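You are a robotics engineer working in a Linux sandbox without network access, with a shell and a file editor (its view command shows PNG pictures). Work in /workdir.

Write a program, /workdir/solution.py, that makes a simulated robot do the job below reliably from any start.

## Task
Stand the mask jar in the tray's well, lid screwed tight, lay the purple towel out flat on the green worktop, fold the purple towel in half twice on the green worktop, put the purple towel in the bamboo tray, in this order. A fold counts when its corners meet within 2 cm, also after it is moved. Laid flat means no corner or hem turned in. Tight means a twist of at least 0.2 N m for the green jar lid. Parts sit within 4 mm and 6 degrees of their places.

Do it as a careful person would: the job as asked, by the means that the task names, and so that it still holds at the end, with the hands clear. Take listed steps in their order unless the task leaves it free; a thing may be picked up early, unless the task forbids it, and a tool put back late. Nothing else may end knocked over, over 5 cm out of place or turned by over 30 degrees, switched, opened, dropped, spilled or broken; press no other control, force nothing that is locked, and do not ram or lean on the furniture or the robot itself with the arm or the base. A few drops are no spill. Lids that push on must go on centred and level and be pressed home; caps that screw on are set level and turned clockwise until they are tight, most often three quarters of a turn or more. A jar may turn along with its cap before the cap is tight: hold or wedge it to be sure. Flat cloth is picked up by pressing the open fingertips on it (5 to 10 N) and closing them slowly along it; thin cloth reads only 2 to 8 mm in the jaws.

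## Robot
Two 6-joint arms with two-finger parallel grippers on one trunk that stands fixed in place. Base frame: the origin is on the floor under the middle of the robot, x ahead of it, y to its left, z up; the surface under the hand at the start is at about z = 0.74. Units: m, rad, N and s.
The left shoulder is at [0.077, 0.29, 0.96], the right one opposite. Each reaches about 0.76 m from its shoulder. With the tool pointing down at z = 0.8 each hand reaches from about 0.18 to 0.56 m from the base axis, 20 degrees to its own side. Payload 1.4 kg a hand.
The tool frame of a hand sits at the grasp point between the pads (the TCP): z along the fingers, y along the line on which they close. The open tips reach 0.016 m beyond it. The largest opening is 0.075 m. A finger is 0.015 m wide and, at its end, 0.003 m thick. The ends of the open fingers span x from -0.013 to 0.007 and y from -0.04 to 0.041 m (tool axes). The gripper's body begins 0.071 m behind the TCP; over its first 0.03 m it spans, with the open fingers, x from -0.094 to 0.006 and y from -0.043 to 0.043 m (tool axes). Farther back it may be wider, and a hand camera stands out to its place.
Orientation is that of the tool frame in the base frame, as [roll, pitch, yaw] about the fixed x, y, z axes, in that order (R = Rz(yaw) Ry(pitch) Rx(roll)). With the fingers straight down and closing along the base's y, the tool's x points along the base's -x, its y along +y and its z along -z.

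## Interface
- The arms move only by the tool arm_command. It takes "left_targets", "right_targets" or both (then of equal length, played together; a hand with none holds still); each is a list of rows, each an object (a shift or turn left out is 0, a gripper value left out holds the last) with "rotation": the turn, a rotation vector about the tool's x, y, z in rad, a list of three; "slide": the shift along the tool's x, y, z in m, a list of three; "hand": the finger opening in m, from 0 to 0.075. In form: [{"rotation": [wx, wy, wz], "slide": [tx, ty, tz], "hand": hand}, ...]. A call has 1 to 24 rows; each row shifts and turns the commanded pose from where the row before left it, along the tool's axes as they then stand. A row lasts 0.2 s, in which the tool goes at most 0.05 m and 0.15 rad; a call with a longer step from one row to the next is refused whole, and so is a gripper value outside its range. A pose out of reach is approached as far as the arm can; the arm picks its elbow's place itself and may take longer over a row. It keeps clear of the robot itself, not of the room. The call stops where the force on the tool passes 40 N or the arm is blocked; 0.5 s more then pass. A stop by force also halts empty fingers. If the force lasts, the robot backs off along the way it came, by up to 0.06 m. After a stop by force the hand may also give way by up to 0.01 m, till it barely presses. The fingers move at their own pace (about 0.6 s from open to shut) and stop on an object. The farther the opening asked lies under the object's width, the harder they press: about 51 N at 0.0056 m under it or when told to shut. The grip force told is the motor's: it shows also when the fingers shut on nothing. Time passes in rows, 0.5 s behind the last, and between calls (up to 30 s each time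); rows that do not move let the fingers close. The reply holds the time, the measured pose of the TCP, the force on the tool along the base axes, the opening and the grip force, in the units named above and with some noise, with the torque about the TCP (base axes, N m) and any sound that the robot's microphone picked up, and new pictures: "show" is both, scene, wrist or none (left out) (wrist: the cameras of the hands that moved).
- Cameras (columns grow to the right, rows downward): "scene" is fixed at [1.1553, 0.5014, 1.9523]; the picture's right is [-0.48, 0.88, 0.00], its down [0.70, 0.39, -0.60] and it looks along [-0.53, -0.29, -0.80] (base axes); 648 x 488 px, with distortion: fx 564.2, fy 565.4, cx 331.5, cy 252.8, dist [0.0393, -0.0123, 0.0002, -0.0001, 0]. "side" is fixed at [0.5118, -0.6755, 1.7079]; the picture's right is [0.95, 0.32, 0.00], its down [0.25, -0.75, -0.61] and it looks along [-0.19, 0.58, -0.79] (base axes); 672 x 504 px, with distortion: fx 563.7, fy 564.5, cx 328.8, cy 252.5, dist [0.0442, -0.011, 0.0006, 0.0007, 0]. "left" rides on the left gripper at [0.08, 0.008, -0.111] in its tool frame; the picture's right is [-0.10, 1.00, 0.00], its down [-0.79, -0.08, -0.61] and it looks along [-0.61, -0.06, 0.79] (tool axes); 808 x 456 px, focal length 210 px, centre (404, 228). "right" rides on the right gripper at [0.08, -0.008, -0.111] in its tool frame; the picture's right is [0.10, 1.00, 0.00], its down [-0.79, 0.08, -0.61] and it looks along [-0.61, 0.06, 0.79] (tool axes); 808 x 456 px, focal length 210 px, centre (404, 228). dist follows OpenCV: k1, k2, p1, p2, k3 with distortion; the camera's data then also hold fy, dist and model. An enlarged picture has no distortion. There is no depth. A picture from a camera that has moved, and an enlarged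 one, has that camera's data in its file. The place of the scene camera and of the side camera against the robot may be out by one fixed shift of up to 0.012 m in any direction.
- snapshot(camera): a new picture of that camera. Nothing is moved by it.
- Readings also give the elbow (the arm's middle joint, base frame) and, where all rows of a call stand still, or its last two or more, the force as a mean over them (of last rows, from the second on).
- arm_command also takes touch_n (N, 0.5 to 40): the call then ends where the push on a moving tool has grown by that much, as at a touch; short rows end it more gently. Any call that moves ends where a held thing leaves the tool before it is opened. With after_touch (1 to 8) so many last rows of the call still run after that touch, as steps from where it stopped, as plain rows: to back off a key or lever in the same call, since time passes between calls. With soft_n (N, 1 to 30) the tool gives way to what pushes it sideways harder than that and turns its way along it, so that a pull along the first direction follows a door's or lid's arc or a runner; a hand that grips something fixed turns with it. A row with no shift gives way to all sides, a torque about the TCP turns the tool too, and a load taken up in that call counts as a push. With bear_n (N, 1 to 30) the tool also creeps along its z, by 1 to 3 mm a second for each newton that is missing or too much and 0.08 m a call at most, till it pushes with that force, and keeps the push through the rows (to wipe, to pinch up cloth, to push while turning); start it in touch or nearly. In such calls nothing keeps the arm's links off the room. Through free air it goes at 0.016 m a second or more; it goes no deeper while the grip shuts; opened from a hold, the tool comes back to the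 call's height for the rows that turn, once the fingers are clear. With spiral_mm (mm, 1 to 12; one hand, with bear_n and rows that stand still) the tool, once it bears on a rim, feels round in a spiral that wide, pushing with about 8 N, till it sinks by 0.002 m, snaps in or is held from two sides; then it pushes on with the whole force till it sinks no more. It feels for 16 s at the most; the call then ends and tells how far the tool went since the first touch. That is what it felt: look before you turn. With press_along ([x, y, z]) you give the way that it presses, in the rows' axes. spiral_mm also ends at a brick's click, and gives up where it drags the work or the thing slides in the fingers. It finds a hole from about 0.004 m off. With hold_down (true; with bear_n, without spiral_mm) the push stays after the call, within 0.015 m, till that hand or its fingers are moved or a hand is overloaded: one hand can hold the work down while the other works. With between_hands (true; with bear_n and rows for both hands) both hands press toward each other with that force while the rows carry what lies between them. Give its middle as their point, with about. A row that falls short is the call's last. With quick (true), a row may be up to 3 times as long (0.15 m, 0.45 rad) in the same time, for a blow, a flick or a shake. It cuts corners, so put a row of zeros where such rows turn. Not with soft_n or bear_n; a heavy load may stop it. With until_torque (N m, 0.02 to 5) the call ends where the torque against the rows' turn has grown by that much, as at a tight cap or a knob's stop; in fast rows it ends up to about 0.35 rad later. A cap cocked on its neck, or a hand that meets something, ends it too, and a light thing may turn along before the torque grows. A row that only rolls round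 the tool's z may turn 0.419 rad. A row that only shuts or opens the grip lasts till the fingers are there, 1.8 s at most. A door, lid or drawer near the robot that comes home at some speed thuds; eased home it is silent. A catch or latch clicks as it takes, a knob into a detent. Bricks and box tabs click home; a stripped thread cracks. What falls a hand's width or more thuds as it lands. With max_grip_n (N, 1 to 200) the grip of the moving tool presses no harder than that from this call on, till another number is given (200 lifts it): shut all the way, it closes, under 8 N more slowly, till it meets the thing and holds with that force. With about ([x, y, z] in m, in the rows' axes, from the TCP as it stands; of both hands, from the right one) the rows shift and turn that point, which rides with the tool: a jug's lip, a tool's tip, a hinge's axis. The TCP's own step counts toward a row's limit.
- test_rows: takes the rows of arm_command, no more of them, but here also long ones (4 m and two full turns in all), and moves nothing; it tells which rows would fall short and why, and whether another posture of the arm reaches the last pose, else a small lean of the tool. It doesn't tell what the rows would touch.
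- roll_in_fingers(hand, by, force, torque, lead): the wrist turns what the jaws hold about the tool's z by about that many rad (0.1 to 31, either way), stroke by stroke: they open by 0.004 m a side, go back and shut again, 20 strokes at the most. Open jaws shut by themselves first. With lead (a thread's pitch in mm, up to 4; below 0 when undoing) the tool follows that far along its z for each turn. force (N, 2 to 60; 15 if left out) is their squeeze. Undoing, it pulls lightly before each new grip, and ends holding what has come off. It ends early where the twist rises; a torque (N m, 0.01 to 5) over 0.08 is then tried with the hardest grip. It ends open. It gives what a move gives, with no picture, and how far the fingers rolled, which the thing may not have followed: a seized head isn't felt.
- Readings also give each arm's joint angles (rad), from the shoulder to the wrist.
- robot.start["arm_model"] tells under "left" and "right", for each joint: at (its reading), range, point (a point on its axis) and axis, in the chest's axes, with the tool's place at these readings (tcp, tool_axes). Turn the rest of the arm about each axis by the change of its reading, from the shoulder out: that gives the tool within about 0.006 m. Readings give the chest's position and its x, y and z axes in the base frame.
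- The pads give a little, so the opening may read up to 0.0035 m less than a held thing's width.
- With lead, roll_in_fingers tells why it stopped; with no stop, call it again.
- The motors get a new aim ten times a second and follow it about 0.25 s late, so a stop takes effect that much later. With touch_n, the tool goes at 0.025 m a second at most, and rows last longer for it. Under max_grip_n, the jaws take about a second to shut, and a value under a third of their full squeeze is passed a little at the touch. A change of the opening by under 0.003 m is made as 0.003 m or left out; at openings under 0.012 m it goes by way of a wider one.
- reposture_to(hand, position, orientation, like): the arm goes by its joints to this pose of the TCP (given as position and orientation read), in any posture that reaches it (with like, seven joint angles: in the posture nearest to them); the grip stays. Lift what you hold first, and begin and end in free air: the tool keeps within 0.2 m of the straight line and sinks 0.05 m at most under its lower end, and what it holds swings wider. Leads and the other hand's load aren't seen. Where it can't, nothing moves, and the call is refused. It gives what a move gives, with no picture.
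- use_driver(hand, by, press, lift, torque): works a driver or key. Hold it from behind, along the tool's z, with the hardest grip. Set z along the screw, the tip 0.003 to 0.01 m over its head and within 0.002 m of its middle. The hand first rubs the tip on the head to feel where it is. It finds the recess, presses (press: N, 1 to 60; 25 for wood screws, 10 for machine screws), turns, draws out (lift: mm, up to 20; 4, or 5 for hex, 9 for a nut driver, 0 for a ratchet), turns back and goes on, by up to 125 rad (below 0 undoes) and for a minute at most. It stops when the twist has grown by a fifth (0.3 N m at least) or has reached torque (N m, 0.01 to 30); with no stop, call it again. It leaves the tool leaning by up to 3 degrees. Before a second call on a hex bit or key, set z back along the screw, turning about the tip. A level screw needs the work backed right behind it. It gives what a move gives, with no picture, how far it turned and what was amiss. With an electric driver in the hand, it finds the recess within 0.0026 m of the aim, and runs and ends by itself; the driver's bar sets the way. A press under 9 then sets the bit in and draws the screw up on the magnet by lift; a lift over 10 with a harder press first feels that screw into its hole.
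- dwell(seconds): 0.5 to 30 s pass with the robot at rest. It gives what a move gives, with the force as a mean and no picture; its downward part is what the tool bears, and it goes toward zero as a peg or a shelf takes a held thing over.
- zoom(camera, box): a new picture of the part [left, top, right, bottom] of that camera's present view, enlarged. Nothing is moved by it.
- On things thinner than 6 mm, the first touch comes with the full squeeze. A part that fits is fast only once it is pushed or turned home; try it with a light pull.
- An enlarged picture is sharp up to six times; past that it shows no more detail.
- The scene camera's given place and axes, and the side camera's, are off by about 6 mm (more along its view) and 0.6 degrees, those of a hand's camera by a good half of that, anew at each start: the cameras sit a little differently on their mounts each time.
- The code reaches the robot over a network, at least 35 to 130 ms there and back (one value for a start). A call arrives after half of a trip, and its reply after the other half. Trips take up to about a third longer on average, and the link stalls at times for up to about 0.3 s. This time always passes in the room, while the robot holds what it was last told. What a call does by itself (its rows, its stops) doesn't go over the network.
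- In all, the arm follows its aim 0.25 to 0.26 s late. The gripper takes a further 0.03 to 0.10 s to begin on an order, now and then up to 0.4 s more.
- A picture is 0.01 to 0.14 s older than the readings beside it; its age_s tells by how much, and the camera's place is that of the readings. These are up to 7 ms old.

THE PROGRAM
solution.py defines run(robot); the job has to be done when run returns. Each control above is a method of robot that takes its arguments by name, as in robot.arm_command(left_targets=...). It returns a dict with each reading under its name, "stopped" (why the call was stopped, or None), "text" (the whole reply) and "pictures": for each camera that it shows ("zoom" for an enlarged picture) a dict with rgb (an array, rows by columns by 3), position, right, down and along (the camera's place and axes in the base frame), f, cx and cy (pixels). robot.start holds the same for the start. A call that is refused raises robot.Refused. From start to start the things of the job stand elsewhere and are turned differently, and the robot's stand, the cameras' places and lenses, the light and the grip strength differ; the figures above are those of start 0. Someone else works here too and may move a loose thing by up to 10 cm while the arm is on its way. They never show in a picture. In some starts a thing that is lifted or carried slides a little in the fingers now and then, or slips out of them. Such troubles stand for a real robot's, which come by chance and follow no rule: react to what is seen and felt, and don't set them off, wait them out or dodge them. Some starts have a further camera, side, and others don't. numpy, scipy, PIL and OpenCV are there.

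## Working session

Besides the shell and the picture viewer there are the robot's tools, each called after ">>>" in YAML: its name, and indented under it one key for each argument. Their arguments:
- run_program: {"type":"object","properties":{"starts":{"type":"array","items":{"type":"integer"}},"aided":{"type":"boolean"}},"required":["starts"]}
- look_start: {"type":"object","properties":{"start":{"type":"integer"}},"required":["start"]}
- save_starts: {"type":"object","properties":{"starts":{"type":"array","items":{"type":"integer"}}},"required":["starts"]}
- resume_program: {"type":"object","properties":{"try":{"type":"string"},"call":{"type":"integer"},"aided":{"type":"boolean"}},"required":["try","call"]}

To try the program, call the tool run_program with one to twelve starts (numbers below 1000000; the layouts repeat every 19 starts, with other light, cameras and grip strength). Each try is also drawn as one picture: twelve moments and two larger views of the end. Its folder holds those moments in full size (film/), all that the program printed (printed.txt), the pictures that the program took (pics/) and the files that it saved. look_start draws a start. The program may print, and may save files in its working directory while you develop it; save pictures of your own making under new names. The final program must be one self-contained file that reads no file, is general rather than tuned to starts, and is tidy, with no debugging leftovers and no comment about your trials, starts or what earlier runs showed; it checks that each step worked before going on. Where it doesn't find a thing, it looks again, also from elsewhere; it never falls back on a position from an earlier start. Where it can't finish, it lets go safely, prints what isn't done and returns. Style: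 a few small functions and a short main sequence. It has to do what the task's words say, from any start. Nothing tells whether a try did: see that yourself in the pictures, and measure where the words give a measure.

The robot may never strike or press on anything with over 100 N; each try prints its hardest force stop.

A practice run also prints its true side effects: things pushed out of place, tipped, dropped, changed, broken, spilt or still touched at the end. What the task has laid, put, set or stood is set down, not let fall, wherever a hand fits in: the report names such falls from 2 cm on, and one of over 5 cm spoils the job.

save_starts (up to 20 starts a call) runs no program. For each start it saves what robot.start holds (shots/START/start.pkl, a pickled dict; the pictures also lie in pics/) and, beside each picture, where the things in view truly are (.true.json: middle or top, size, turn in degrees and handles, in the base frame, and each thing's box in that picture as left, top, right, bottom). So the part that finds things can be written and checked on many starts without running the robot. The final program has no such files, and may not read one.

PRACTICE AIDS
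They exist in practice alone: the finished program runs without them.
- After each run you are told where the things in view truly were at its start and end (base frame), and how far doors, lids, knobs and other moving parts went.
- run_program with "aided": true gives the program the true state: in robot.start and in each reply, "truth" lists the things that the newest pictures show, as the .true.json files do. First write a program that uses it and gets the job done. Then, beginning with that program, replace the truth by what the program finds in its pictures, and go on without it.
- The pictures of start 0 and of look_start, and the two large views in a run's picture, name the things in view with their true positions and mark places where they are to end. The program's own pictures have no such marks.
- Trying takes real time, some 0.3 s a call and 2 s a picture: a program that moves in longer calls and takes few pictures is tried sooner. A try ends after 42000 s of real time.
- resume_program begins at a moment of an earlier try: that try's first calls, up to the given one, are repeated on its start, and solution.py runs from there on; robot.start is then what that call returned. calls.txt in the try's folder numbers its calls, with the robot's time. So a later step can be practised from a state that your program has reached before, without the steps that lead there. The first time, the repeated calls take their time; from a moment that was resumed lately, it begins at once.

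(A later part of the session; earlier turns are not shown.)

>>> run_program:
  starts: [412,413,414,415,416,417,418,419,420,421,422,423]

```text
start 412: the program ran to its end; ended at 1587 s after 958 calls; force stops 0; side effects: none; picture: runs/136_start412/film.png
truly, at the start (base frame, m): mask jar middle [0.328, 0.376, 0.764], turned -78.0 degrees; green jar lid middle [0.495, 0.354, 0.747], turned 57.0 degrees; purple towel middle [0.368, 0.01, 0.766], its own corners [[0.296, -0.061, 0.743], [0.461, -0.083, 0.743], [0.45, 0.109, 0.743], [0.284, -0.035, 0.769]], 26% lying open; green worktop top [0.435, -0.012, 0.74], turned -90.0 degrees; tray top [0.301, -0.348, 0.745], turned -90.0 degrees; bamboo tray middle [0.337, -0.348, 0.753], turned -90.0 degrees; tester wipe middle [0.404, 0.517, 0.804], its own corners [[0.373, 0.55, 0.803], [0.375, 0.49, 0.803], [0.435, 0.484, 0.803], [0.433, 0.544, 0.803]], 100% lying open
truly, at the end (base frame, m): mask jar middle [0.471, -0.347, 0.769], turned 111.0 degrees; green jar lid middle [0.471, -0.347, 0.791], turned 32.0 degrees; purple towel middle [0.304, -0.324, 0.757], its own corners [[0.2, -0.261, 0.754], [0.201, -0.259, 0.748], [0.207, -0.26, 0.766], [0.197, -0.265, 0.759]], 26% lying open; green worktop top [0.435, -0.012, 0.74], turned -90.0 degrees; tray top [0.301, -0.346, 0.745], turned -90.0 degrees; compact lid middle [0.305, 0.57, 0.814], turned to -0.0 degrees (shut 0.0, open 115.0); tester wipe middle [0.404, 0.517, 0.804], its own corners [[0.373, 0.55, 0.803], [0.375, 0.49, 0.803], [0.435, 0.484, 0.803], [0.433, 0.544, 0.803]], 100% lying open; blush compact middle [0.305, 0.57, 0.805], turned -90.0 degrees; bamboo tray middle [0.337, -0.346, 0.753], turned -90.0 degrees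; stray mascara middle [0.395, 0.63, 0.86], turned 0.0 degrees; pink scent flask middle [0.275, -0.633, 0.774], turned -85.0 degrees; tester brush middle [0.338, 0.687, 0.808], turned 86.0 degrees; atomiser pump middle [0.425, -0.653, 0.782], turned -90.0 degrees; glass cloth middle [0.538, 0.588, 0.803], its own corners [[0.459, 0.66, 0.804], [0.467, 0.512, 0.803], [0.614, 0.517, 0.803], [0.606, 0.665, 0.803]], 100% lying open; purple scent flask middle [0.291, -0.703, 0.774], turned -87.0 degrees; tester brush middle [0.338, 0.727, 0.808], turned 86.0 degrees
truly, parts that move: compact lid turns from 0 (shut) to 115 (open) degrees: -0 at the start, -0 to -0 on the way, -0 at the end
Trying again: a hand was stopped on its way
The corners don't meet closely enough: the towel is folded anew.
The corners don't meet closely enough: the towel is folded anew.
The corners have come apart: the towel is folded anew.
The closed jar stands in the well, and the folded towel lies in the tray.

start 413: the program ran to its end; ended at 559 s after 331 calls; force stops 0; side effects: none; picture: runs/136_start413/film.png
truly, at the start (base frame, m): mask jar middle [0.506, 0.336, 0.764], turned 11.0 degrees; green jar lid middle [0.432, 0.227, 0.747], turned -24.0 degrees; purple towel middle [0.466, 0.062, 0.762], its own corners [[0.374, 0.005, 0.743], [0.54, -0.039, 0.743], [0.602, 0.11, 0.743], [0.375, 0.006, 0.769]], 27% lying open; green worktop top [0.535, -0.012, 0.74], turned -90.0 degrees; tray top [0.401, -0.348, 0.745], turned -90.0 degrees; compact lid middle [0.405, 0.57, 0.814], turned to -0.0 degrees (shut 0.0, open 115.0); blush compact middle [0.405, 0.57, 0.805], turned -90.0 degrees; tester wipe middle [0.504, 0.517, 0.804], its own corners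 [[0.473, 0.55, 0.803], [0.475, 0.49, 0.803], [0.535, 0.484, 0.803], [0.533, 0.544, 0.803]], 100% lying open; stray mascara middle [0.495, 0.63, 0.86], turned 0.0 degrees; tester brush middle [0.438, 0.687, 0.808], turned 86.0 degrees; tester brush middle [0.438, 0.727, 0.808], turned 86.0 degrees; bamboo tray middle [0.437, -0.348, 0.753], turned -90.0 degrees; glass cloth middle [0.638, 0.588, 0.803], its own corners [[0.559, 0.66, 0.804], [0.567, 0.512, 0.803], [0.714, 0.517, 0.803], [0.706, 0.665, 0.803]], 100% lying open
truly, at the end (base frame, m): mask jar middle [0.572, -0.346, 0.769], turned 140.0 degrees; green jar lid middle [0.572, -0.346, 0.792], turned -7.0 degrees; purple towel middle [0.411, -0.324, 0.757], its own corners [[0.303, -0.26, 0.76], [0.315, -0.26, 0.765], [0.312, -0.26, 0.748], [0.308, -0.263, 0.754]], 26% lying open; green worktop top [0.535, -0.012, 0.74], turned -90.0 degrees; tray top [0.402, -0.347, 0.745], turned -90.0 degrees; compact lid middle [0.405, 0.57, 0.814], turned to -0.0 degrees (shut 0.0, open 115.0); blush compact middle [0.405, 0.57, 0.805], turned -90.0 degrees; bamboo tray middle [0.438, -0.347, 0.753], turned -90.0 degrees; tester wipe middle [0.504, 0.517, 0.804], its own corners [[0.473, 0.55, 0.803], [0.475, 0.49, 0.803], [0.535, 0.484, 0.803], [0.533, 0.544, 0.803]], 100% lying open; pink scent flask middle [0.375, -0.633, 0.774], turned -85.0 degrees; stray mascara middle [0.495, 0.63, 0.86], turned 0.0 degrees; tester brush middle [0.438, 0.687, 0.808], turned 86.0 degrees; purple scent flask middle [0.391, -0.703, 0.774], turned -87.0 degrees; atomiser pump middle [0.525, -0.653, 0.782], turned -90.0 degrees; tester brush middle [0.438, 0.727, 0.808], turned 86.0 degrees; atomiser pump middle [0.525, -0.703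, 0.782], turned -90.0 degrees
truly, parts that move: compact lid turns from 0 (shut) to 115 (open) degrees: -0 at the start, -0 to -0 on the way, -0 at the end
The closed jar stands in the well, and the folded towel lies in the tray.

start 414: the program ran to its end; ended at 1340 s after 719 calls; force stops 0; side effects: none; picture: runs/136_start414/film.png
truly, at the start (base frame, m): mask jar middle [0.674, 0.35, 0.764], turned -63.0 degrees; green jar lid middle [0.506, 0.318, 0.747], turned 99.0 degrees; purple towel middle [0.498, 0.033, 0.764], its own corners [[0.412, 0.013, 0.743], [0.532, -0.09, 0.743], [0.633, 0.034, 0.759], [0.398, 0.012, 0.777]], 27% lying open; green worktop top [0.535, 0.038, 0.74], turned -90.0 degrees; tray top [0.401, -0.298, 0.745], turned -90.0 degrees; bamboo tray middle [0.437, -0.298, 0.753], turned -90.0 degrees; tester wipe middle [0.504, 0.567, 0.804], its own corners [[0.473, 0.6, 0.803], [0.475, 0.54, 0.803], [0.535, 0.534, 0.803], [0.533, 0.594, 0.803]], 100% lying open; compact lid middle [0.405, 0.62, 0.814], turned to -0.0 degrees (shut 0.0, open 115.0); blush compact middle [0.405, 0.62, 0.805], turned -90.0 degrees
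truly, at the end (base frame, m): mask jar middle [0.571, -0.298, 0.769], turned 161.0 degrees; green jar lid middle [0.571, -0.298, 0.791], turned 100.0 degrees; purple towel middle [0.407, -0.275, 0.758], its own corners [[0.303, -0.217, 0.769], [0.292, -0.224, 0.762], [0.294, -0.226, 0.754], [0.303, -0.214, 0.753]], 26% lying open; green worktop top [0.535, 0.038, 0.74], turned -90.0 degrees; tray top [0.401, -0.298, 0.745], turned -90.0 degrees; pink scent flask middle [0.375, -0.583, 0.774], turned -85.0 degrees; compact lid middle [0.405, 0.62, 0.814], turned to -0.0 degrees (shut 0.0, open 115.0); blush compact middle [0.405, 0.62, 0.805], turned -90.0 degrees; bamboo tray middle [0.437, -0.298, 0.753], turned -90.0 degrees; tester wipe middle [0.504, 0.567, 0.804], its own corners [[0.473, 0.6, 0.803], [0.475, 0.54, 0.803], [0.535, 0.534, 0.803], [0.533, 0.594, 0.803]], 100% lying open; purple scent flask middle [0.391, -0.653, 0.774], turned -87.0 degrees; atomiser pump middle [0.525, -0.603, 0.782], turned -90.0 degrees; stray mascara middle [0.495, 0.68, 0.86], turned 0.0 degrees; atomiser pump middle [0.525, -0.653, 0.782], turned -90.0 degrees; teal scent flask middle [0.383, -0.722, 0.774], turned -97.0 degrees; pump holder middle [0.525, -0.653, 0.769], turned -90.0 degrees
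truly, parts that move: compact lid turns from 0 (shut) to 115 (open) degrees: -0 at the start, -0 to -0 on the way, -0 at the end; shaker cup turns from 0 (shut) to 360 (open) degrees: -0 at the start, -0 to -0 on the way, -0 at the end
Trying again: a hand was stopped on its way
Trying again: a hand was stopped on its way
Trying again: the fingers missed the towel
Trying again: the fingers missed the towel
The corners don't meet closely enough: the towel is folded anew.
The closed jar stands in the well, and the folded towel lies in the tray.

start 415: the program ran to its end; ended at 1378 s after 767 calls; force stops 0; side effects: none; picture: runs/136_start415/film.png
truly, at the start (base frame, m): mask jar middle [0.365, 0.344, 0.764], turned -161.0 degrees; green jar lid middle [0.238, 0.479, 0.747], turned -127.0 degrees; purple towel middle [0.407, 0.213, 0.765], its own corners [[0.326, 0.16, 0.743], [0.48, 0.102, 0.743], [0.52, 0.29, 0.743], [0.307, 0.196, 0.777]], 27% lying open; green worktop top [0.435, 0.088, 0.74], turned -90.0 degrees; tray top [0.301, -0.248, 0.745], turned -90.0 degrees; bamboo tray middle [0.337, -0.248, 0.753], turned -90.0 degrees; tester wipe middle [0.404, 0.617, 0.804], its own corners [[0.373, 0.65, 0.803], [0.375, 0.59, 0.803], [0.435, 0.584, 0.803], [0.433, 0.644, 0.803]], 100% lying open
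truly, at the end (base frame, m): mask jar middle [0.47, -0.248, 0.769], turned 52.0 degrees; green jar lid middle [0.47, -0.248, 0.791], turned -141.0 degrees; purple towel middle [0.307, -0.224, 0.757], its own corners [[0.208, -0.161, 0.766], [0.199, -0.162, 0.759], [0.199, -0.169, 0.754], [0.206, -0.165, 0.748]], 26% lying open; green worktop top [0.435, 0.088, 0.74], turned -90.0 degrees; tray top [0.3, -0.248, 0.745], turned -90.0 degrees; pink scent flask middle [0.275, -0.533, 0.774], turned -85.0 degrees; atomiser pump middle [0.425, -0.553, 0.782], turned -90.0 degrees; purple scent flask middle [0.291, -0.603, 0.774], turned -87.0 degrees; bamboo tray middle [0.337, -0.248, 0.753], turned -90.0 degrees; atomiser pump middle [0.425, -0.603, 0.782], turned -90.0 degrees; tester wipe middle [0.404, 0.617, 0.804], its own corners [[0.373, 0.65, 0.803], [0.375, 0.59, 0.803], [0.435, 0.584, 0.803], [0.433, 0.644, 0.803]], 100% lying open; pump holder middle [0.425, -0.603, 0.769], turned -90.0 degrees; compact lid middle [0.305, 0.67, 0.814], turned to -0.0 degrees (shut 0.0, open 115.0); blush compact middle [0.305, 0.67, 0.805], turned -90.0 degrees; atomiser pump middle [0.425, -0.653, 0.782], turned -90.0 degrees; teal scent flask middle [0.283, -0.672, 0.774], turned -97.0 degrees
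truly, parts that move: compact lid turns from 0 (shut) to 115 (open) degrees: -0 at the start, -0 to -0 on the way, -0 at the end
The corners don't meet closely enough: the towel is folded anew.
The corners don't meet closely enough: the towel is folded anew.
The corners don't meet closely enough: the towel is folded anew.
The closed jar stands in the well, and the folded towel lies in the tray.

start 416: the program ran to its end; ended at 955 s after 528 calls; force stops 0; side effects: none; picture: runs/136_start416/film.png
truly, at the start (base frame, m): mask jar middle [0.545, 0.267, 0.764], turned -86.0 degrees; green jar lid middle [0.253, 0.324, 0.747], turned 68.0 degrees; purple towel middle [0.439, 0.132, 0.765], its own corners [[0.364, 0.059, 0.743], [0.528, 0.044, 0.743], [0.533, 0.218, 0.766], [0.354, 0.078, 0.773]], 26% lying open; green worktop top [0.435, 0.038, 0.74], turned -90.0 degrees; tray top [0.301, -0.298, 0.745], turned -90.0 degrees; compact lid middle [0.305, 0.62, 0.814], turned to -0.0 degrees (shut 0.0, open 115.0); blush compact middle [0.305, 0.62, 0.805], turned -90.0 degrees; tester wipe middle [0.404, 0.567, 0.804], its own corners [[0.373, 0.6, 0.803], [0.375, 0.54, 0.803], [0.435, 0.534, 0.803], [0.433, 0.594, 0.803]], 100% lying open; stray mascara middle [0.395, 0.68, 0.86], turned 0.0 degrees; tester brush middle [0.338, 0.737, 0.808], turned 86.0 degrees; bamboo tray middle [0.337, -0.298, 0.753], turned -90.0 degrees; tester brush middle [0.338, 0.777, 0.808], turned 86.0 degrees; glass cloth middle [0.538, 0.638, 0.803], its own corners [[0.459, 0.71, 0.804], [0.467, 0.562, 0.803], [0.614, 0.567, 0.803], [0.606, 0.715, 0.803]], 100% lying open
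truly, at the end (base frame, m): mask jar middle [0.47, -0.297, 0.769], turned -175.0 degrees; green jar lid middle [0.47, -0.297, 0.79], turned 68.0 degrees; purple towel middle [0.298, -0.276, 0.758], its own corners [[0.201, -0.213, 0.767], [0.189, -0.215, 0.762], [0.191, -0.222, 0.754], [0.192, -0.21, 0.748]], 26% lying open; green worktop top [0.435, 0.038, 0.74], turned -90.0 degrees; tray top [0.3, -0.297, 0.745], turned -90.0 degrees; tester wipe middle [0.404, 0.567, 0.804], its own corners [[0.373, 0.6, 0.803], [0.375, 0.54, 0.803], [0.435, 0.534, 0.803], [0.433, 0.594, 0.803]], 100% lying open; compact lid middle [0.305, 0.62, 0.814], turned to -0.0 degrees (shut 0.0, open 115.0); pink scent flask middle [0.275, -0.583, 0.774], turned -85.0 degrees; bamboo tray middle [0.337, -0.297, 0.753], turned -90.0 degrees; blush compact middle [0.305, 0.62, 0.805], turned -90.0 degrees; atomiser pump middle [0.425, -0.603, 0.782], turned -90.0 degrees; stray mascara middle [0.395, 0.68, 0.86], turned 0.0 degrees; purple scent flask middle [0.291, -0.653, 0.774], turned -87.0 degrees; atomiser pump middle [0.425, -0.653, 0.782], turned -90.0 degrees; pump holder middle [0.425, -0.653, 0.769], turned -90.0 degrees; atomiser pump middle [0.425, -0.703, 0.782], turned -90.0 degrees
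truly, parts that move: compact lid turns from 0 (shut) to 115 (open) degrees: -0 at the start, -0 to -0 on the way, -0 at the end; shaker cup turns from 0 (shut) to 360 (open) degrees: -0 at the start, -0 to -0 on the way, -0 at the end
Trying again: the jar isn't where it was seen
The corners don't meet closely enough: the towel is folded anew.
The closed jar stands in the well, and the folded towel lies in the tray.

start 417: the program ran to its end; ended at 616 s after 368 calls; force stops 0; side effects: none; picture: runs/136_start417/film.png
truly, at the start (base frame, m): mask jar middle [0.497, 0.258, 0.764], turned 128.0 degrees; green jar lid middle [0.583, 0.413, 0.747], turned -122.0 degrees; purple towel middle [0.464, 0.122, 0.765], its own corners [[0.378, 0.099, 0.743], [0.499, -0.004, 0.743], [0.568, 0.149, 0.743], [0.366, 0.103, 0.778]], 26% lying open; green worktop top [0.435, 0.038, 0.74], turned -90.0 degrees; tray top [0.301, -0.298, 0.745], turned -90.0 degrees; compact lid middle [0.305, 0.62, 0.814], turned to -0.0 degrees (shut 0.0, open 115.0); blush compact middle [0.305, 0.62, 0.805], turned -90.0 degrees; tester wipe middle [0.404, 0.567, 0.804], its own corners [[0.373, 0.6, 0.803], [0.375, 0.54, 0.803], [0.435, 0.534, 0.803], [0.433, 0.594, 0.803]], 100% lying open; stray mascara middle [0.395, 0.68, 0.86], turned 0.0 degrees; tester brush middle [0.338, 0.737, 0.808], turned 86.0 degrees; tester brush middle [0.338, 0.777, 0.808], turned 86.0 degrees; bamboo tray middle [0.337, -0.298, 0.753], turned -90.0 degrees; glass cloth middle [0.538, 0.638, 0.803], its own corners [[0.459, 0.71, 0.804], [0.467, 0.562, 0.803], [0.614, 0.567, 0.803], [0.606, 0.715, 0.803]], 100% lying open
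truly, at the end (base frame, m): mask jar middle [0.47, -0.298, 0.769], turned -25.0 degrees; green jar lid middle [0.47, -0.298, 0.791], turned -128.0 degrees; purple towel middle [0.298, -0.277, 0.758], its own corners [[0.193, -0.22, 0.76], [0.2, -0.213, 0.766], [0.193, -0.212, 0.748], [0.189, -0.217, 0.754]], 25% lying open; green worktop top [0.435, 0.038, 0.74], turned -90.0 degrees; tray top [0.301, -0.297, 0.745], turned -90.0 degrees; tester wipe middle [0.404, 0.567, 0.804], its own corners [[0.373, 0.6, 0.803], [0.375, 0.54, 0.803], [0.435, 0.534, 0.803], [0.433, 0.594, 0.803]], 100% lying open; bamboo tray middle [0.337, -0.297, 0.753], turned -90.0 degrees; compact lid middle [0.305, 0.62, 0.814], turned to -0.0 degrees (shut 0.0, open 115.0); pink scent flask middle [0.275, -0.583, 0.774], turned -85.0 degrees; blush compact middle [0.305, 0.62, 0.805], turned -90.0 degrees; atomiser pump middle [0.425, -0.603, 0.782], turned -90.0 degrees; stray mascara middle [0.395, 0.68, 0.86], turned 0.0 degrees; purple scent flask middle [0.291, -0.653, 0.774], turned -87.0 degrees; atomiser pump middle [0.425, -0.653, 0.782], turned -90.0 degrees; pump holder middle [0.425, -0.653, 0.769], turned -90.0 degrees; atomiser pump middle [0.425, -0.703, 0.782], turned -90.0 degrees
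truly, parts that move: compact lid turns from 0 (shut) to 115 (open) degrees: -0 at the start, -0 to -0 on the way, -0 at the end
Trying again: the lid isn't where it was seen
The closed jar stands in the well, and the folded towel lies in the tray.

start 418: the program ran to its end; ended at 901 s after 536 calls; force stops 0; side effects: none; picture: runs/136_start418/film.png
truly, at the start (base frame, m): mask jar middle [0.412, 0.37, 0.764], turned 0.0 degrees; green jar lid middle [0.506, 0.371, 0.747], turned 146.0 degrees; purple towel middle [0.357, 0.093, 0.764], its own corners [[0.27, 0.072, 0.743], [0.391, -0.031, 0.743], [0.471, 0.134, 0.743], [0.257, 0.111, 0.765]], 26% lying open; green worktop top [0.435, -0.012, 0.74], turned -90.0 degrees; tray top [0.301, -0.348, 0.745], turned -90.0 degrees; bamboo tray middle [0.337, -0.348, 0.753], turned -90.0 degrees; tester wipe middle [0.404, 0.517, 0.804], its own corners [[0.373, 0.55, 0.803], [0.375, 0.49, 0.803], [0.435, 0.484, 0.803], [0.433, 0.544, 0.803]], 100% lying open
truly, at the end (base frame, m): mask jar middle [0.47, -0.348, 0.769], turned -148.0 degrees; green jar lid middle [0.47, -0.348, 0.791], turned -171.0 degrees; purple towel middle [0.303, -0.325, 0.757], its own corners [[0.198, -0.266, 0.753], [0.201, -0.26, 0.748], [0.204, -0.266, 0.766], [0.195, -0.264, 0.762]], 26% lying open; green worktop top [0.435, -0.012, 0.74], turned -90.0 degrees; tray top [0.301, -0.348, 0.745], turned -90.0 degrees; compact lid middle [0.305, 0.57, 0.814], turned to -0.0 degrees (shut 0.0, open 115.0); blush compact middle [0.305, 0.57, 0.805], turned -90.0 degrees; tester wipe middle [0.404, 0.517, 0.804], its own corners [[0.373, 0.55, 0.803], [0.375, 0.49, 0.803], [0.435, 0.484, 0.803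], [0.433, 0.544, 0.803]], 100% lying open; bamboo tray middle [0.337, -0.348, 0.753], turned -90.0 degrees; stray mascara middle [0.395, 0.63, 0.86], turned 0.0 degrees; pink scent flask middle [0.275, -0.633, 0.774], turned -85.0 degrees; tester brush middle [0.338, 0.687, 0.808], turned 86.0 degrees; atomiser pump middle [0.425, -0.653, 0.782], turned -90.0 degrees; purple scent flask middle [0.291, -0.703, 0.774], turned -87.0 degrees; glass cloth middle [0.538, 0.588, 0.803], its own corners [[0.459, 0.66, 0.804], [0.467, 0.512, 0.803], [0.614, 0.517, 0.803], [0.606, 0.665, 0.803]], 100% lying open; tester brush middle [0.338, 0.727, 0.808], turned 86.0 degrees
truly, parts that move: compact lid turns from 0 (shut) to 115 (open) degrees: -0 at the start, -0 to -0 on the way, -0 at the end; shaker cup turns from 0 (shut) to 360 (open) degrees: -0 at the start, -0 to -0 on the way, -0 at the end
The corners don't meet closely enough: the towel is folded anew.
Trying again: a hand was stopped over the towel
Trying again: a hand was stopped over the towel
The closed jar stands in the well, and the folded towel lies in the tray.

start 419: the program ran to its end; ended at 2536 s after 1288 calls; force stops 1, the hardest at 40 N; side effects: none; picture: runs/136_start419/film.png
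truly, at the start (base frame, m): mask jar middle [0.62, 0.358, 0.764], turned 161.0 degrees; green jar lid middle [0.433, 0.34, 0.747], turned 95.0 degrees; purple towel middle [0.547, 0.082, 0.763], its own corners [[0.455, 0.028, 0.743], [0.62, -0.02, 0.743], [0.675, 0.13, 0.743], [0.455, 0.035, 0.776]], 27% lying open; green worktop top [0.585, 0.038, 0.74], turned -90.0 degrees; tray top [0.451, -0.298, 0.745], turned -90.0 degrees; compact lid middle [0.455, 0.62, 0.814], turned to -0.0 degrees (shut 0.0, open 115.0); blush compact middle [0.455, 0.62, 0.805], turned -90.0 degrees; tester wipe middle [0.554, 0.567, 0.804], its own corners [[0.523, 0.6, 0.803], [0.525, 0.54, 0.803], [0.585, 0.534, 0.803], [0.583, 0.594, 0.803]], 100% lying open; stray mascara middle [0.545, 0.68, 0.86], turned 0.0 degrees; bamboo tray middle [0.487, -0.298, 0.753], turned -90.0 degrees; tester brush middle [0.488, 0.737, 0.808], turned 86.0 degrees; tester brush middle [0.488, 0.777, 0.808], turned 86.0 degrees
truly, at the end (base frame, m): mask jar middle [0.62, -0.297, 0.769], turned 38.0 degrees; green jar lid middle [0.62, -0.297, 0.791], turned 110.0 degrees; purple towel middle [0.462, -0.276, 0.757], its own corners [[0.358, -0.21, 0.748], [0.351, -0.214, 0.757], [0.35, -0.229, 0.76], [0.364, -0.213, 0.763]], 26% lying open; green worktop top [0.585, 0.038, 0.74], turned -90.0 degrees; tray top [0.451, -0.297, 0.745], turned -90.0 degrees; pink scent flask middle [0.425, -0.583, 0.774], turned -85.0 degrees; compact lid middle [0.455, 0.62, 0.814], turned to -0.0 degrees (shut 0.0, open 115.0); blush compact middle [0.455, 0.62, 0.805], turned -90.0 degrees; bamboo tray middle [0.487, -0.297, 0.753], turned -90.0 degrees; tester wipe middle [0.554, 0.567, 0.804], its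 own corners [[0.523, 0.6, 0.803], [0.525, 0.54, 0.803], [0.585, 0.534, 0.803], [0.583, 0.594, 0.803]], 100% lying open; purple scent flask middle [0.441, -0.653, 0.774], turned -87.0 degrees; stray mascara middle [0.545, 0.68, 0.86], turned 0.0 degrees; atomiser pump middle [0.575, -0.603, 0.782], turned -90.0 degrees; teal scent flask middle [0.433, -0.722, 0.774], turned -97.0 degrees; atomiser pump middle [0.575, -0.653, 0.782], turned -90.0 degrees; tester brush middle [0.488, 0.737, 0.808], turned 86.0 degrees
truly, parts that move: compact lid turns from 0 (shut) to 115 (open) degrees: -0 at the start, -0 to -0 on the way, -0 at the end
Trying again: the jar isn't where it was seen
Trying again: a hand was stopped on its way
The corners don't meet closely enough: the towel is folded anew.
The corners don't meet closely enough: the towel is folded anew.
Trying again: the towel was not found
Trying again: the fingers missed the towel
The corners have come apart: the towel is folded anew.
The corners don't meet closely enough: the towel is folded anew.
The closed jar stands in the well, and the folded towel lies in the tray.

start 420: the program ran to its end; ended at 1079 s after 646 calls; force stops 0; side effects: none; picture: runs/136_start420/film.png
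truly, at the start (base frame, m): mask jar middle [0.554, 0.383, 0.764], turned -53.0 degrees; green jar lid middle [0.461, 0.219, 0.747], turned -75.0 degrees; purple towel middle [0.354, 0.099, 0.764], its own corners [[0.278, 0.022, 0.743], [0.45, 0.011, 0.743], [0.445, 0.189, 0.754], [0.276, 0.038, 0.772]], 27% lying open; green worktop top [0.435, -0.012, 0.74], turned -90.0 degrees; tray top [0.301, -0.348, 0.745], turned -90.0 degrees; compact lid middle [0.305, 0.57, 0.814], turned to -0.0 degrees (shut 0.0, open 115.0); blush compact middle [0.305, 0.57, 0.805], turned -90.0 degrees; tester wipe middle [0.404, 0.517, 0.804], its own corners [[0.373, 0.55, 0.803], [0.375, 0.49, 0.803], [0.435, 0.484, 0.803], [0.433, 0.544, 0.803]], 100% lying open; stray mascara middle [0.395, 0.63, 0.86], turned 0.0 degrees; tester brush middle [0.338, 0.687, 0.808], turned 86.0 degrees; tester brush middle [0.338, 0.727, 0.808], turned 86.0 degrees; bamboo tray middle [0.337, -0.348, 0.753], turned -90.0 degrees; glass cloth middle [0.538, 0.588, 0.803], its own corners [[0.459, 0.66, 0.804], [0.467, 0.512, 0.803], [0.614, 0.517, 0.803], [0.606, 0.665, 0.803]], 100% lying open
truly, at the end (base frame, m): mask jar middle [0.47, -0.348, 0.769], turned -168.0 degrees; green jar lid middle [0.47, -0.348, 0.79], turned -107.0 degrees; purple towel middle [0.309, -0.325, 0.759], its own corners [[0.199, -0.261, 0.75], [0.199, -0.261, 0.762], [0.22, -0.26, 0.75], [0.218, -0.26, 0.756]], 27% lying open; green worktop top [0.435, -0.012, 0.74], turned -90.0 degrees; tray top [0.301, -0.348, 0.745], turned -90.0 degrees; compact lid middle [0.305, 0.57, 0.814], turned to -0.0 degrees (shut 0.0, open 115.0); blush compact middle [0.305, 0.57, 0.805], turned -90.0 degrees; tester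 wipe middle [0.404, 0.517, 0.804], its own corners [[0.373, 0.55, 0.803], [0.375, 0.49, 0.803], [0.435, 0.484, 0.803], [0.433, 0.544, 0.803]], 100% lying open; bamboo tray middle [0.337, -0.348, 0.753], turned -90.0 degrees; stray mascara middle [0.395, 0.63, 0.86], turned 0.0 degrees; pink scent flask middle [0.275, -0.633, 0.774], turned -85.0 degrees; tester brush middle [0.338, 0.687, 0.808], turned 86.0 degrees; atomiser pump middle [0.425, -0.653, 0.782], turned -90.0 degrees; glass cloth middle [0.538, 0.588, 0.803], its own corners [[0.459, 0.66, 0.804], [0.467, 0.512, 0.803], [0.614, 0.517, 0.803], [0.606, 0.665, 0.803]], 100% lying open; purple scent flask middle [0.291, -0.703, 0.774], turned -87.0 degrees; tester brush middle [0.338, 0.727, 0.808], turned 86.0 degrees
truly, parts that move: compact lid turns from 0 (shut) to 115 (open) degrees: -0 at the start, -0 to -0 on the way, -0 at the end; shaker cup turns from 0 (shut) to 360 (open) degrees: -0 at the start, -0 to -0 on the way, -0 at the end
The corners don't meet closely enough: the towel is folded anew.
The corners don't meet closely enough: the towel is folded anew.
The closed jar stands in the well, and the folded towel lies in the tray.

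start 421: the program ran to its end; ended at 2003 s after 1011 calls; force stops 0; side effects: none; picture: runs/136_start421/film.png
truly, at the start (base frame, m): mask jar middle [0.559, 0.282, 0.764], turned 117.0 degrees; green jar lid middle [0.297, 0.427, 0.747], turned 39.0 degrees; purple towel middle [0.525, 0.118, 0.764], its own corners [[0.438, 0.046, 0.743], [0.606, 0.015, 0.743], [0.593, 0.191, 0.762], [0.436, 0.079, 0.773]], 26% lying open; green worktop top [0.535, 0.038, 0.74], turned -90.0 degrees; tray top [0.401, -0.298, 0.745], turned -90.0 degrees; compact lid middle [0.405, 0.62, 0.814], turned to -0.0 degrees (shut 0.0, open 115.0); blush compact middle [0.405, 0.62, 0.805], turned -90.0 degrees; tester wipe middle [0.504, 0.567, 0.804], its own corners [[0.473, 0.6, 0.803], [0.475, 0.54, 0.803], [0.535, 0.534, 0.803], [0.533, 0.594, 0.803]], 100% lying open; stray mascara middle [0.495, 0.68, 0.86], turned 0.0 degrees; tester brush middle [0.438, 0.737, 0.808], turned 86.0 degrees; bamboo tray middle [0.437, -0.298, 0.753], turned -90.0 degrees; tester brush middle [0.438, 0.777, 0.808], turned 86.0 degrees
truly, at the end (base frame, m): mask jar middle [0.57, -0.298, 0.769], turned 21.0 degrees; green jar lid middle [0.57, -0.298, 0.791], turned 50.0 degrees; purple towel middle [0.406, -0.274, 0.757], its own corners [[0.298, -0.211, 0.758], [0.312, -0.207, 0.774], [0.307, -0.211, 0.748], [0.303, -0.211, 0.753]], 26% lying open; green worktop top [0.535, 0.038, 0.74], turned -90.0 degrees; tray top [0.4, -0.298, 0.745], turned -90.0 degrees; pink scent flask middle [0.375, -0.583, 0.774], turned -85.0 degrees; compact lid middle [0.405, 0.62, 0.814], turned to -0.0 degrees (shut 0.0, open 115.0); blush compact middle [0.405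, 0.62, 0.805], turned -90.0 degrees; bamboo tray middle [0.437, -0.298, 0.753], turned -90.0 degrees; tester wipe middle [0.504, 0.567, 0.804], its own corners [[0.473, 0.6, 0.803], [0.475, 0.54, 0.803], [0.535, 0.534, 0.803], [0.533, 0.594, 0.803]], 100% lying open; purple scent flask middle [0.391, -0.653, 0.774], turned -87.0 degrees; atomiser pump middle [0.525, -0.603, 0.782], turned -90.0 degrees; stray mascara middle [0.495, 0.68, 0.86], turned 0.0 degrees; teal scent flask middle [0.383, -0.722, 0.774], turned -97.0 degrees; atomiser pump middle [0.525, -0.653, 0.782], turned -90.0 degrees; pump holder middle [0.525, -0.653, 0.769], turned -90.0 degrees
truly, parts that move: compact lid turns from 0 (shut) to 115 (open) degrees: -0 at the start, -0 to -0 on the way, -0 at the end
Trying again: the jar isn't where it was seen
Trying again: a hand was stopped on its way
Trying again: the fingers missed the towel
The corners have come apart: the towel is folded anew.
Trying again: the towel was lost on the way
The corners don't meet closely enough: the towel is folded anew.
Trying again: the towel was not found
The closed jar stands in the well, and the folded towel lies in the tray.

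start 422: the program ran to its end; ended at 575 s after 349 calls; force stops 0; side effects: none; picture: runs/136_start422/film.png
truly, at the start (base frame, m): mask jar middle [0.332, 0.252, 0.764], turned -62.0 degrees; green jar lid middle [0.66, 0.279, 0.747], turned 65.0 degrees; purple towel middle [0.562, 0.068, 0.763], its own corners [[0.467, 0.021, 0.743], [0.619, -0.05, 0.743], [0.712, 0.092, 0.749], [0.469, 0.046, 0.769]], 28% lying open; green worktop top [0.535, -0.012, 0.74], turned -90.0 degrees; tray top [0.401, -0.348, 0.745], turned -90.0 degrees; compact lid middle [0.405, 0.57, 0.814], turned to -0.0 degrees (shut 0.0, open 115.0); blush compact middle [0.405, 0.57, 0.805], turned -90.0 degrees; tester wipe middle [0.504, 0.517, 0.804], its own corners [[0.473, 0.55, 0.803], [0.475, 0.49, 0.803], [0.535, 0.484, 0.803], [0.533, 0.544, 0.803]], 100% lying open; stray mascara middle [0.495, 0.63, 0.86], turned 0.0 degrees; tester brush middle [0.438, 0.687, 0.808], turned 86.0 degrees; tester brush middle [0.438, 0.727, 0.808], turned 86.0 degrees; bamboo tray middle [0.437, -0.348, 0.753], turned -90.0 degrees; glass cloth middle [0.638, 0.588, 0.803], its own corners [[0.559, 0.66, 0.804], [0.567, 0.512, 0.803], [0.714, 0.517, 0.803], [0.706, 0.665, 0.803]], 100% lying open
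truly, at the end (base frame, m): mask jar middle [0.572, -0.35, 0.769], turned 179.0 degrees; green jar lid middle [0.572, -0.35, 0.791], turned 68.0 degrees; purple towel middle [0.403, -0.326, 0.757], its own corners [[0.294, -0.273, 0.762], [0.309, -0.261, 0.767], [0.299, -0.261, 0.748], [0.294, -0.263, 0.756]], 26% lying open; green worktop top [0.535, -0.012, 0.74], turned -90.0 degrees; tray top [0.402, -0.348, 0.745], turned -90.0 degrees; compact lid middle [0.405, 0.57, 0.814], turned to -0.0 degrees (shut 0.0, open 115.0); blush compact middle [0.405, 0.57, 0.805], turned -90.0 degrees; bamboo tray middle [0.438, -0.349, 0.753], turned -90.0 degrees; tester wipe middle [0.504, 0.517, 0.804], its own corners [[0.473, 0.55, 0.803], [0.475, 0.49, 0.803], [0.535, 0.484, 0.803], [0.533, 0.544, 0.803]], 100% lying open; pink scent flask middle [0.375, -0.633, 0.774], turned -85.0 degrees; stray mascara middle [0.495, 0.63, 0.86], turned 0.0 degrees; tester brush middle [0.438, 0.687, 0.808], turned 86.0 degrees; purple scent flask middle [0.391, -0.703, 0.774], turned -87.0 degrees; atomiser pump middle [0.525, -0.653, 0.782], turned -90.0 degrees; tester brush middle [0.438, 0.727, 0.808], turned 86.0 degrees; atomiser pump middle [0.525, -0.703, 0.782], turned -90.0 degrees
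truly, parts that move: compact lid turns from 0 (shut) to 115 (open) degrees: -0 at the start, -0 to -0 on the way, -0 at the end; shaker cup turns from 0 (shut) to 360 (open) degrees: -0 at the start, -0 to -0 on the way, -0 at the end
The closed jar stands in the well, and the folded towel lies in the tray.

start 423: the program ran to its end; ended at 1152 s after 645 calls; force stops 0; side effects: none; picture: runs/136_start423/film.png
truly, at the start (base frame, m): mask jar middle [0.366, 0.229, 0.764], turned 138.0 degrees; green jar lid middle [0.389, 0.393, 0.747], turned 128.0 degrees; purple towel middle [0.415, 0.008, 0.766], its own corners [[0.326, -0.039, 0.743], [0.478, -0.104, 0.743], [0.521, 0.068, 0.743], [0.326, -0.022, 0.785]], 24% lying open; green worktop top [0.435, -0.012, 0.74], turned -90.0 degrees; tray top [0.301, -0.348, 0.745], turned -90.0 degrees; bamboo tray middle [0.337, -0.348, 0.753], turned -90.0 degrees; tester wipe middle [0.404, 0.517, 0.804], its own corners [[0.373, 0.55, 0.803], [0.375, 0.49, 0.803], [0.435, 0.484, 0.803], [0.433, 0.544, 0.803]], 100% lying open
truly, at the end (base frame, m): mask jar middle [0.47, -0.348, 0.769], turned 55.0 degrees; green jar lid middle [0.47, -0.348, 0.79], turned 123.0 degrees; purple towel middle [0.312, -0.325, 0.757], its own corners [[0.205, -0.26, 0.759], [0.216, -0.26, 0.77], [0.211, -0.268, 0.748], [0.209, -0.26, 0.753]], 27% lying open; green worktop top [0.435, -0.012, 0.74], turned -90.0 degrees; tray top [0.301, -0.348, 0.745], turned -90.0 degrees; compact lid middle [0.305, 0.57, 0.814], turned to -0.0 degrees (shut 0.0, open 115.0); blush compact middle [0.305, 0.57, 0.805], turned -90.0 degrees; bamboo tray middle [0.337, -0.348, 0.753], turned -90.0 degrees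; tester wipe middle [0.404, 0.517, 0.804], its own corners [[0.373, 0.55, 0.803], [0.375, 0.49, 0.803], [0.435, 0.484, 0.803], [0.433, 0.544, 0.803]], 100% lying open; stray mascara middle [0.395, 0.63, 0.86], turned 0.0 degrees; pink scent flask middle [0.275, -0.633, 0.774], turned -85.0 degrees; atomiser pump middle [0.425, -0.653, 0.782], turned -90.0 degrees; tester brush middle [0.338, 0.687, 0.808], turned 86.0 degrees; purple scent flask middle [0.291, -0.703, 0.774], turned -87.0 degrees; glass cloth middle [0.538, 0.588, 0.803], its own corners [[0.459, 0.66, 0.804], [0.467, 0.512, 0.803], [0.614, 0.517, 0.803], [0.606, 0.665, 0.803]], 100% lying open; tester brush middle [0.338, 0.727, 0.808], turned 86.0 degrees
truly, parts that move: compact lid turns from 0 (shut) to 115 (open) degrees: -0 at the start, -0 to -0 on the way, -0 at the end
Trying again: the lid isn't where it was seen
The corners don't meet closely enough: the towel is folded anew.
The corners don't meet closely enough: the towel is folded anew.
The closed jar stands in the well, and the folded towel lies in the tray.
```

```bash
cd /workdir/dev; ls; wc -l *.py | tail -80; ls /workdir/runs | tail -15
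```

```text
L.sh
ba.py
bench.py
build.py
cal1.py
cal2.py
cal3.py
ck.py
ck2.py
ck3.py
ck4.py
ck5.py
ck6.py
ck7.py
col.py
ds.pkl
ds.py
ds2.py
e2.py
e_.py
ed.py
exp1.py
exp10.py
exp11.py
exp12.py
exp13.py
exp14.py
exp15.py
exp16.py
exp17.py
exp18.py
exp19.py
exp2.py
exp20.py
exp21.py
exp22.py
exp23.py
exp24.py
exp25.py
exp26.py
exp27.py
exp28.py
exp3.py
exp30.py
exp31.py
exp32.py
exp33.py
exp34.py
exp35.py
exp36.py
exp37.py
exp38.py
exp39.py
exp4.py
exp40.py
exp41.py
exp42.py
exp43.py
exp44.py
exp45.py
exp46.py
exp47.py
exp48.py
exp49.py
exp5.py
exp50.py
exp51.py
exp52.py
exp53.py
exp54.py
exp55.py
exp56.py
exp57.py
exp58.py
exp59.py
exp6.py
exp60.py
exp61.py
exp62.py
exp63.py
exp64.py
exp65.py
exp66.py
exp67.py
exp68.py
exp69.py
exp7.py
exp70.py
exp71.py
exp72.py
exp73.py
exp74.py
exp75.py
exp76.py
exp77.py
exp78.py
exp79.py
exp8.py
exp80.py
exp81.py
exp82.py
exp83.py
exp84.py
exp9.py
f1.py
fit1.py
fit2.py
fit3.py
free_ba.py
fs.sh
ft.py
ft1.py
ft2.py
ft3.py
ft4.py
harness.py
hs.py
js.sh
kin.py
lay.py
lay2.py
lay3.py
lay4.py
lib.py
lint.py
mc.py
mm.py
mo.py
mp.py
mr.py
mv.py
mz.py
ov.py
pairs.pkl
parts
parts_090
parts_093
parts_097
parts_102
parts_114
parts_119
parts_121
parts_130
parts_131
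parts_132
parts_133
parts_136
pf.py
q.py
queue.txt
r2.py
r3.py
r4.py
reach.py
sd.sh
sh.py
sq.py
t_.py
tcal.py
tik.py
tips.pkl
tips.py
ts.sh
tv.py
util.py
v1.py
v10.py
v11.py
v12.py
v13.py
v14.py
v15.py
v16.py
v17.py
v18.py
v19.py
v2.py
v20.py
v21.py
v22.py
v23.py
v24.py
v25.py
v26.py
v27.py
v28.py
v3.py
v30.py
v31.py
v32.py
v33.py
v34.py
v35.py
v36.py
v37.py
v38.py
v4.py
v5.py
v6.py
v7.py
v8.py
v9.py
    18 exp9.py
    20 f1.py
    21 fit1.py
    23 fit2.py
    26 fit3.py
    43 free_ba.py
    25 ft.py
    27 ft1.py
    27 ft2.py
    33 ft3.py
    28 ft4.py
   297 harness.py
    21 hs.py
    16 kin.py
    26 lay.py
    11 lay2.py
    10 lay3.py
    26 lay4.py
  1947 lib.py
    19 lint.py
     6 mc.py
     4 mm.py
     9 mo.py
     5 mp.py
    20 mr.py
     9 mv.py
     9 mz.py
    19 ov.py
    16 pf.py
     3 q.py
    15 r2.py
    21 r3.py
    26 r4.py
    11 reach.py
    20 sh.py
    14 sq.py
    42 t_.py
    15 tcal.py
    15 tik.py
    11 tips.py
    20 tv.py
    63 util.py
     6 v1.py
    13 v10.py
     7 v11.py
    13 v12.py
    24 v13.py
    19 v14.py
     9 v15.py
    10 v16.py
    19 v17.py
    15 v18.py
    14 v19.py
     6 v2.py
    11 v20.py
    14 v21.py
     9 v22.py
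    10 v23.py
    35 v24.py
    15 v25.py
    32 v26.py
    23 v27.py
    11 v28.py
    14 v3.py
    17 v30.py
    26 v31.py
    13 v32.py
    13 v33.py
    29 v34.py
    22 v35.py
    27 v36.py
    17 v37.py
    20 v38.py
     6 v4.py
    26 v5.py
    10 v6.py
    15 v7.py
    12 v8.py
    12 v9.py
  5638 total
133_start335
134_start335
135_start332
136_start412
136_start413
136_start414
136_start415
136_start416
136_start417
136_start418
136_start419
136_start420
136_start421
136_start422
136_start423
```

```bash
cd /workdir/dev; cat f_fold.py
```

```text
cat: f_fold.py: No such file or directory
```

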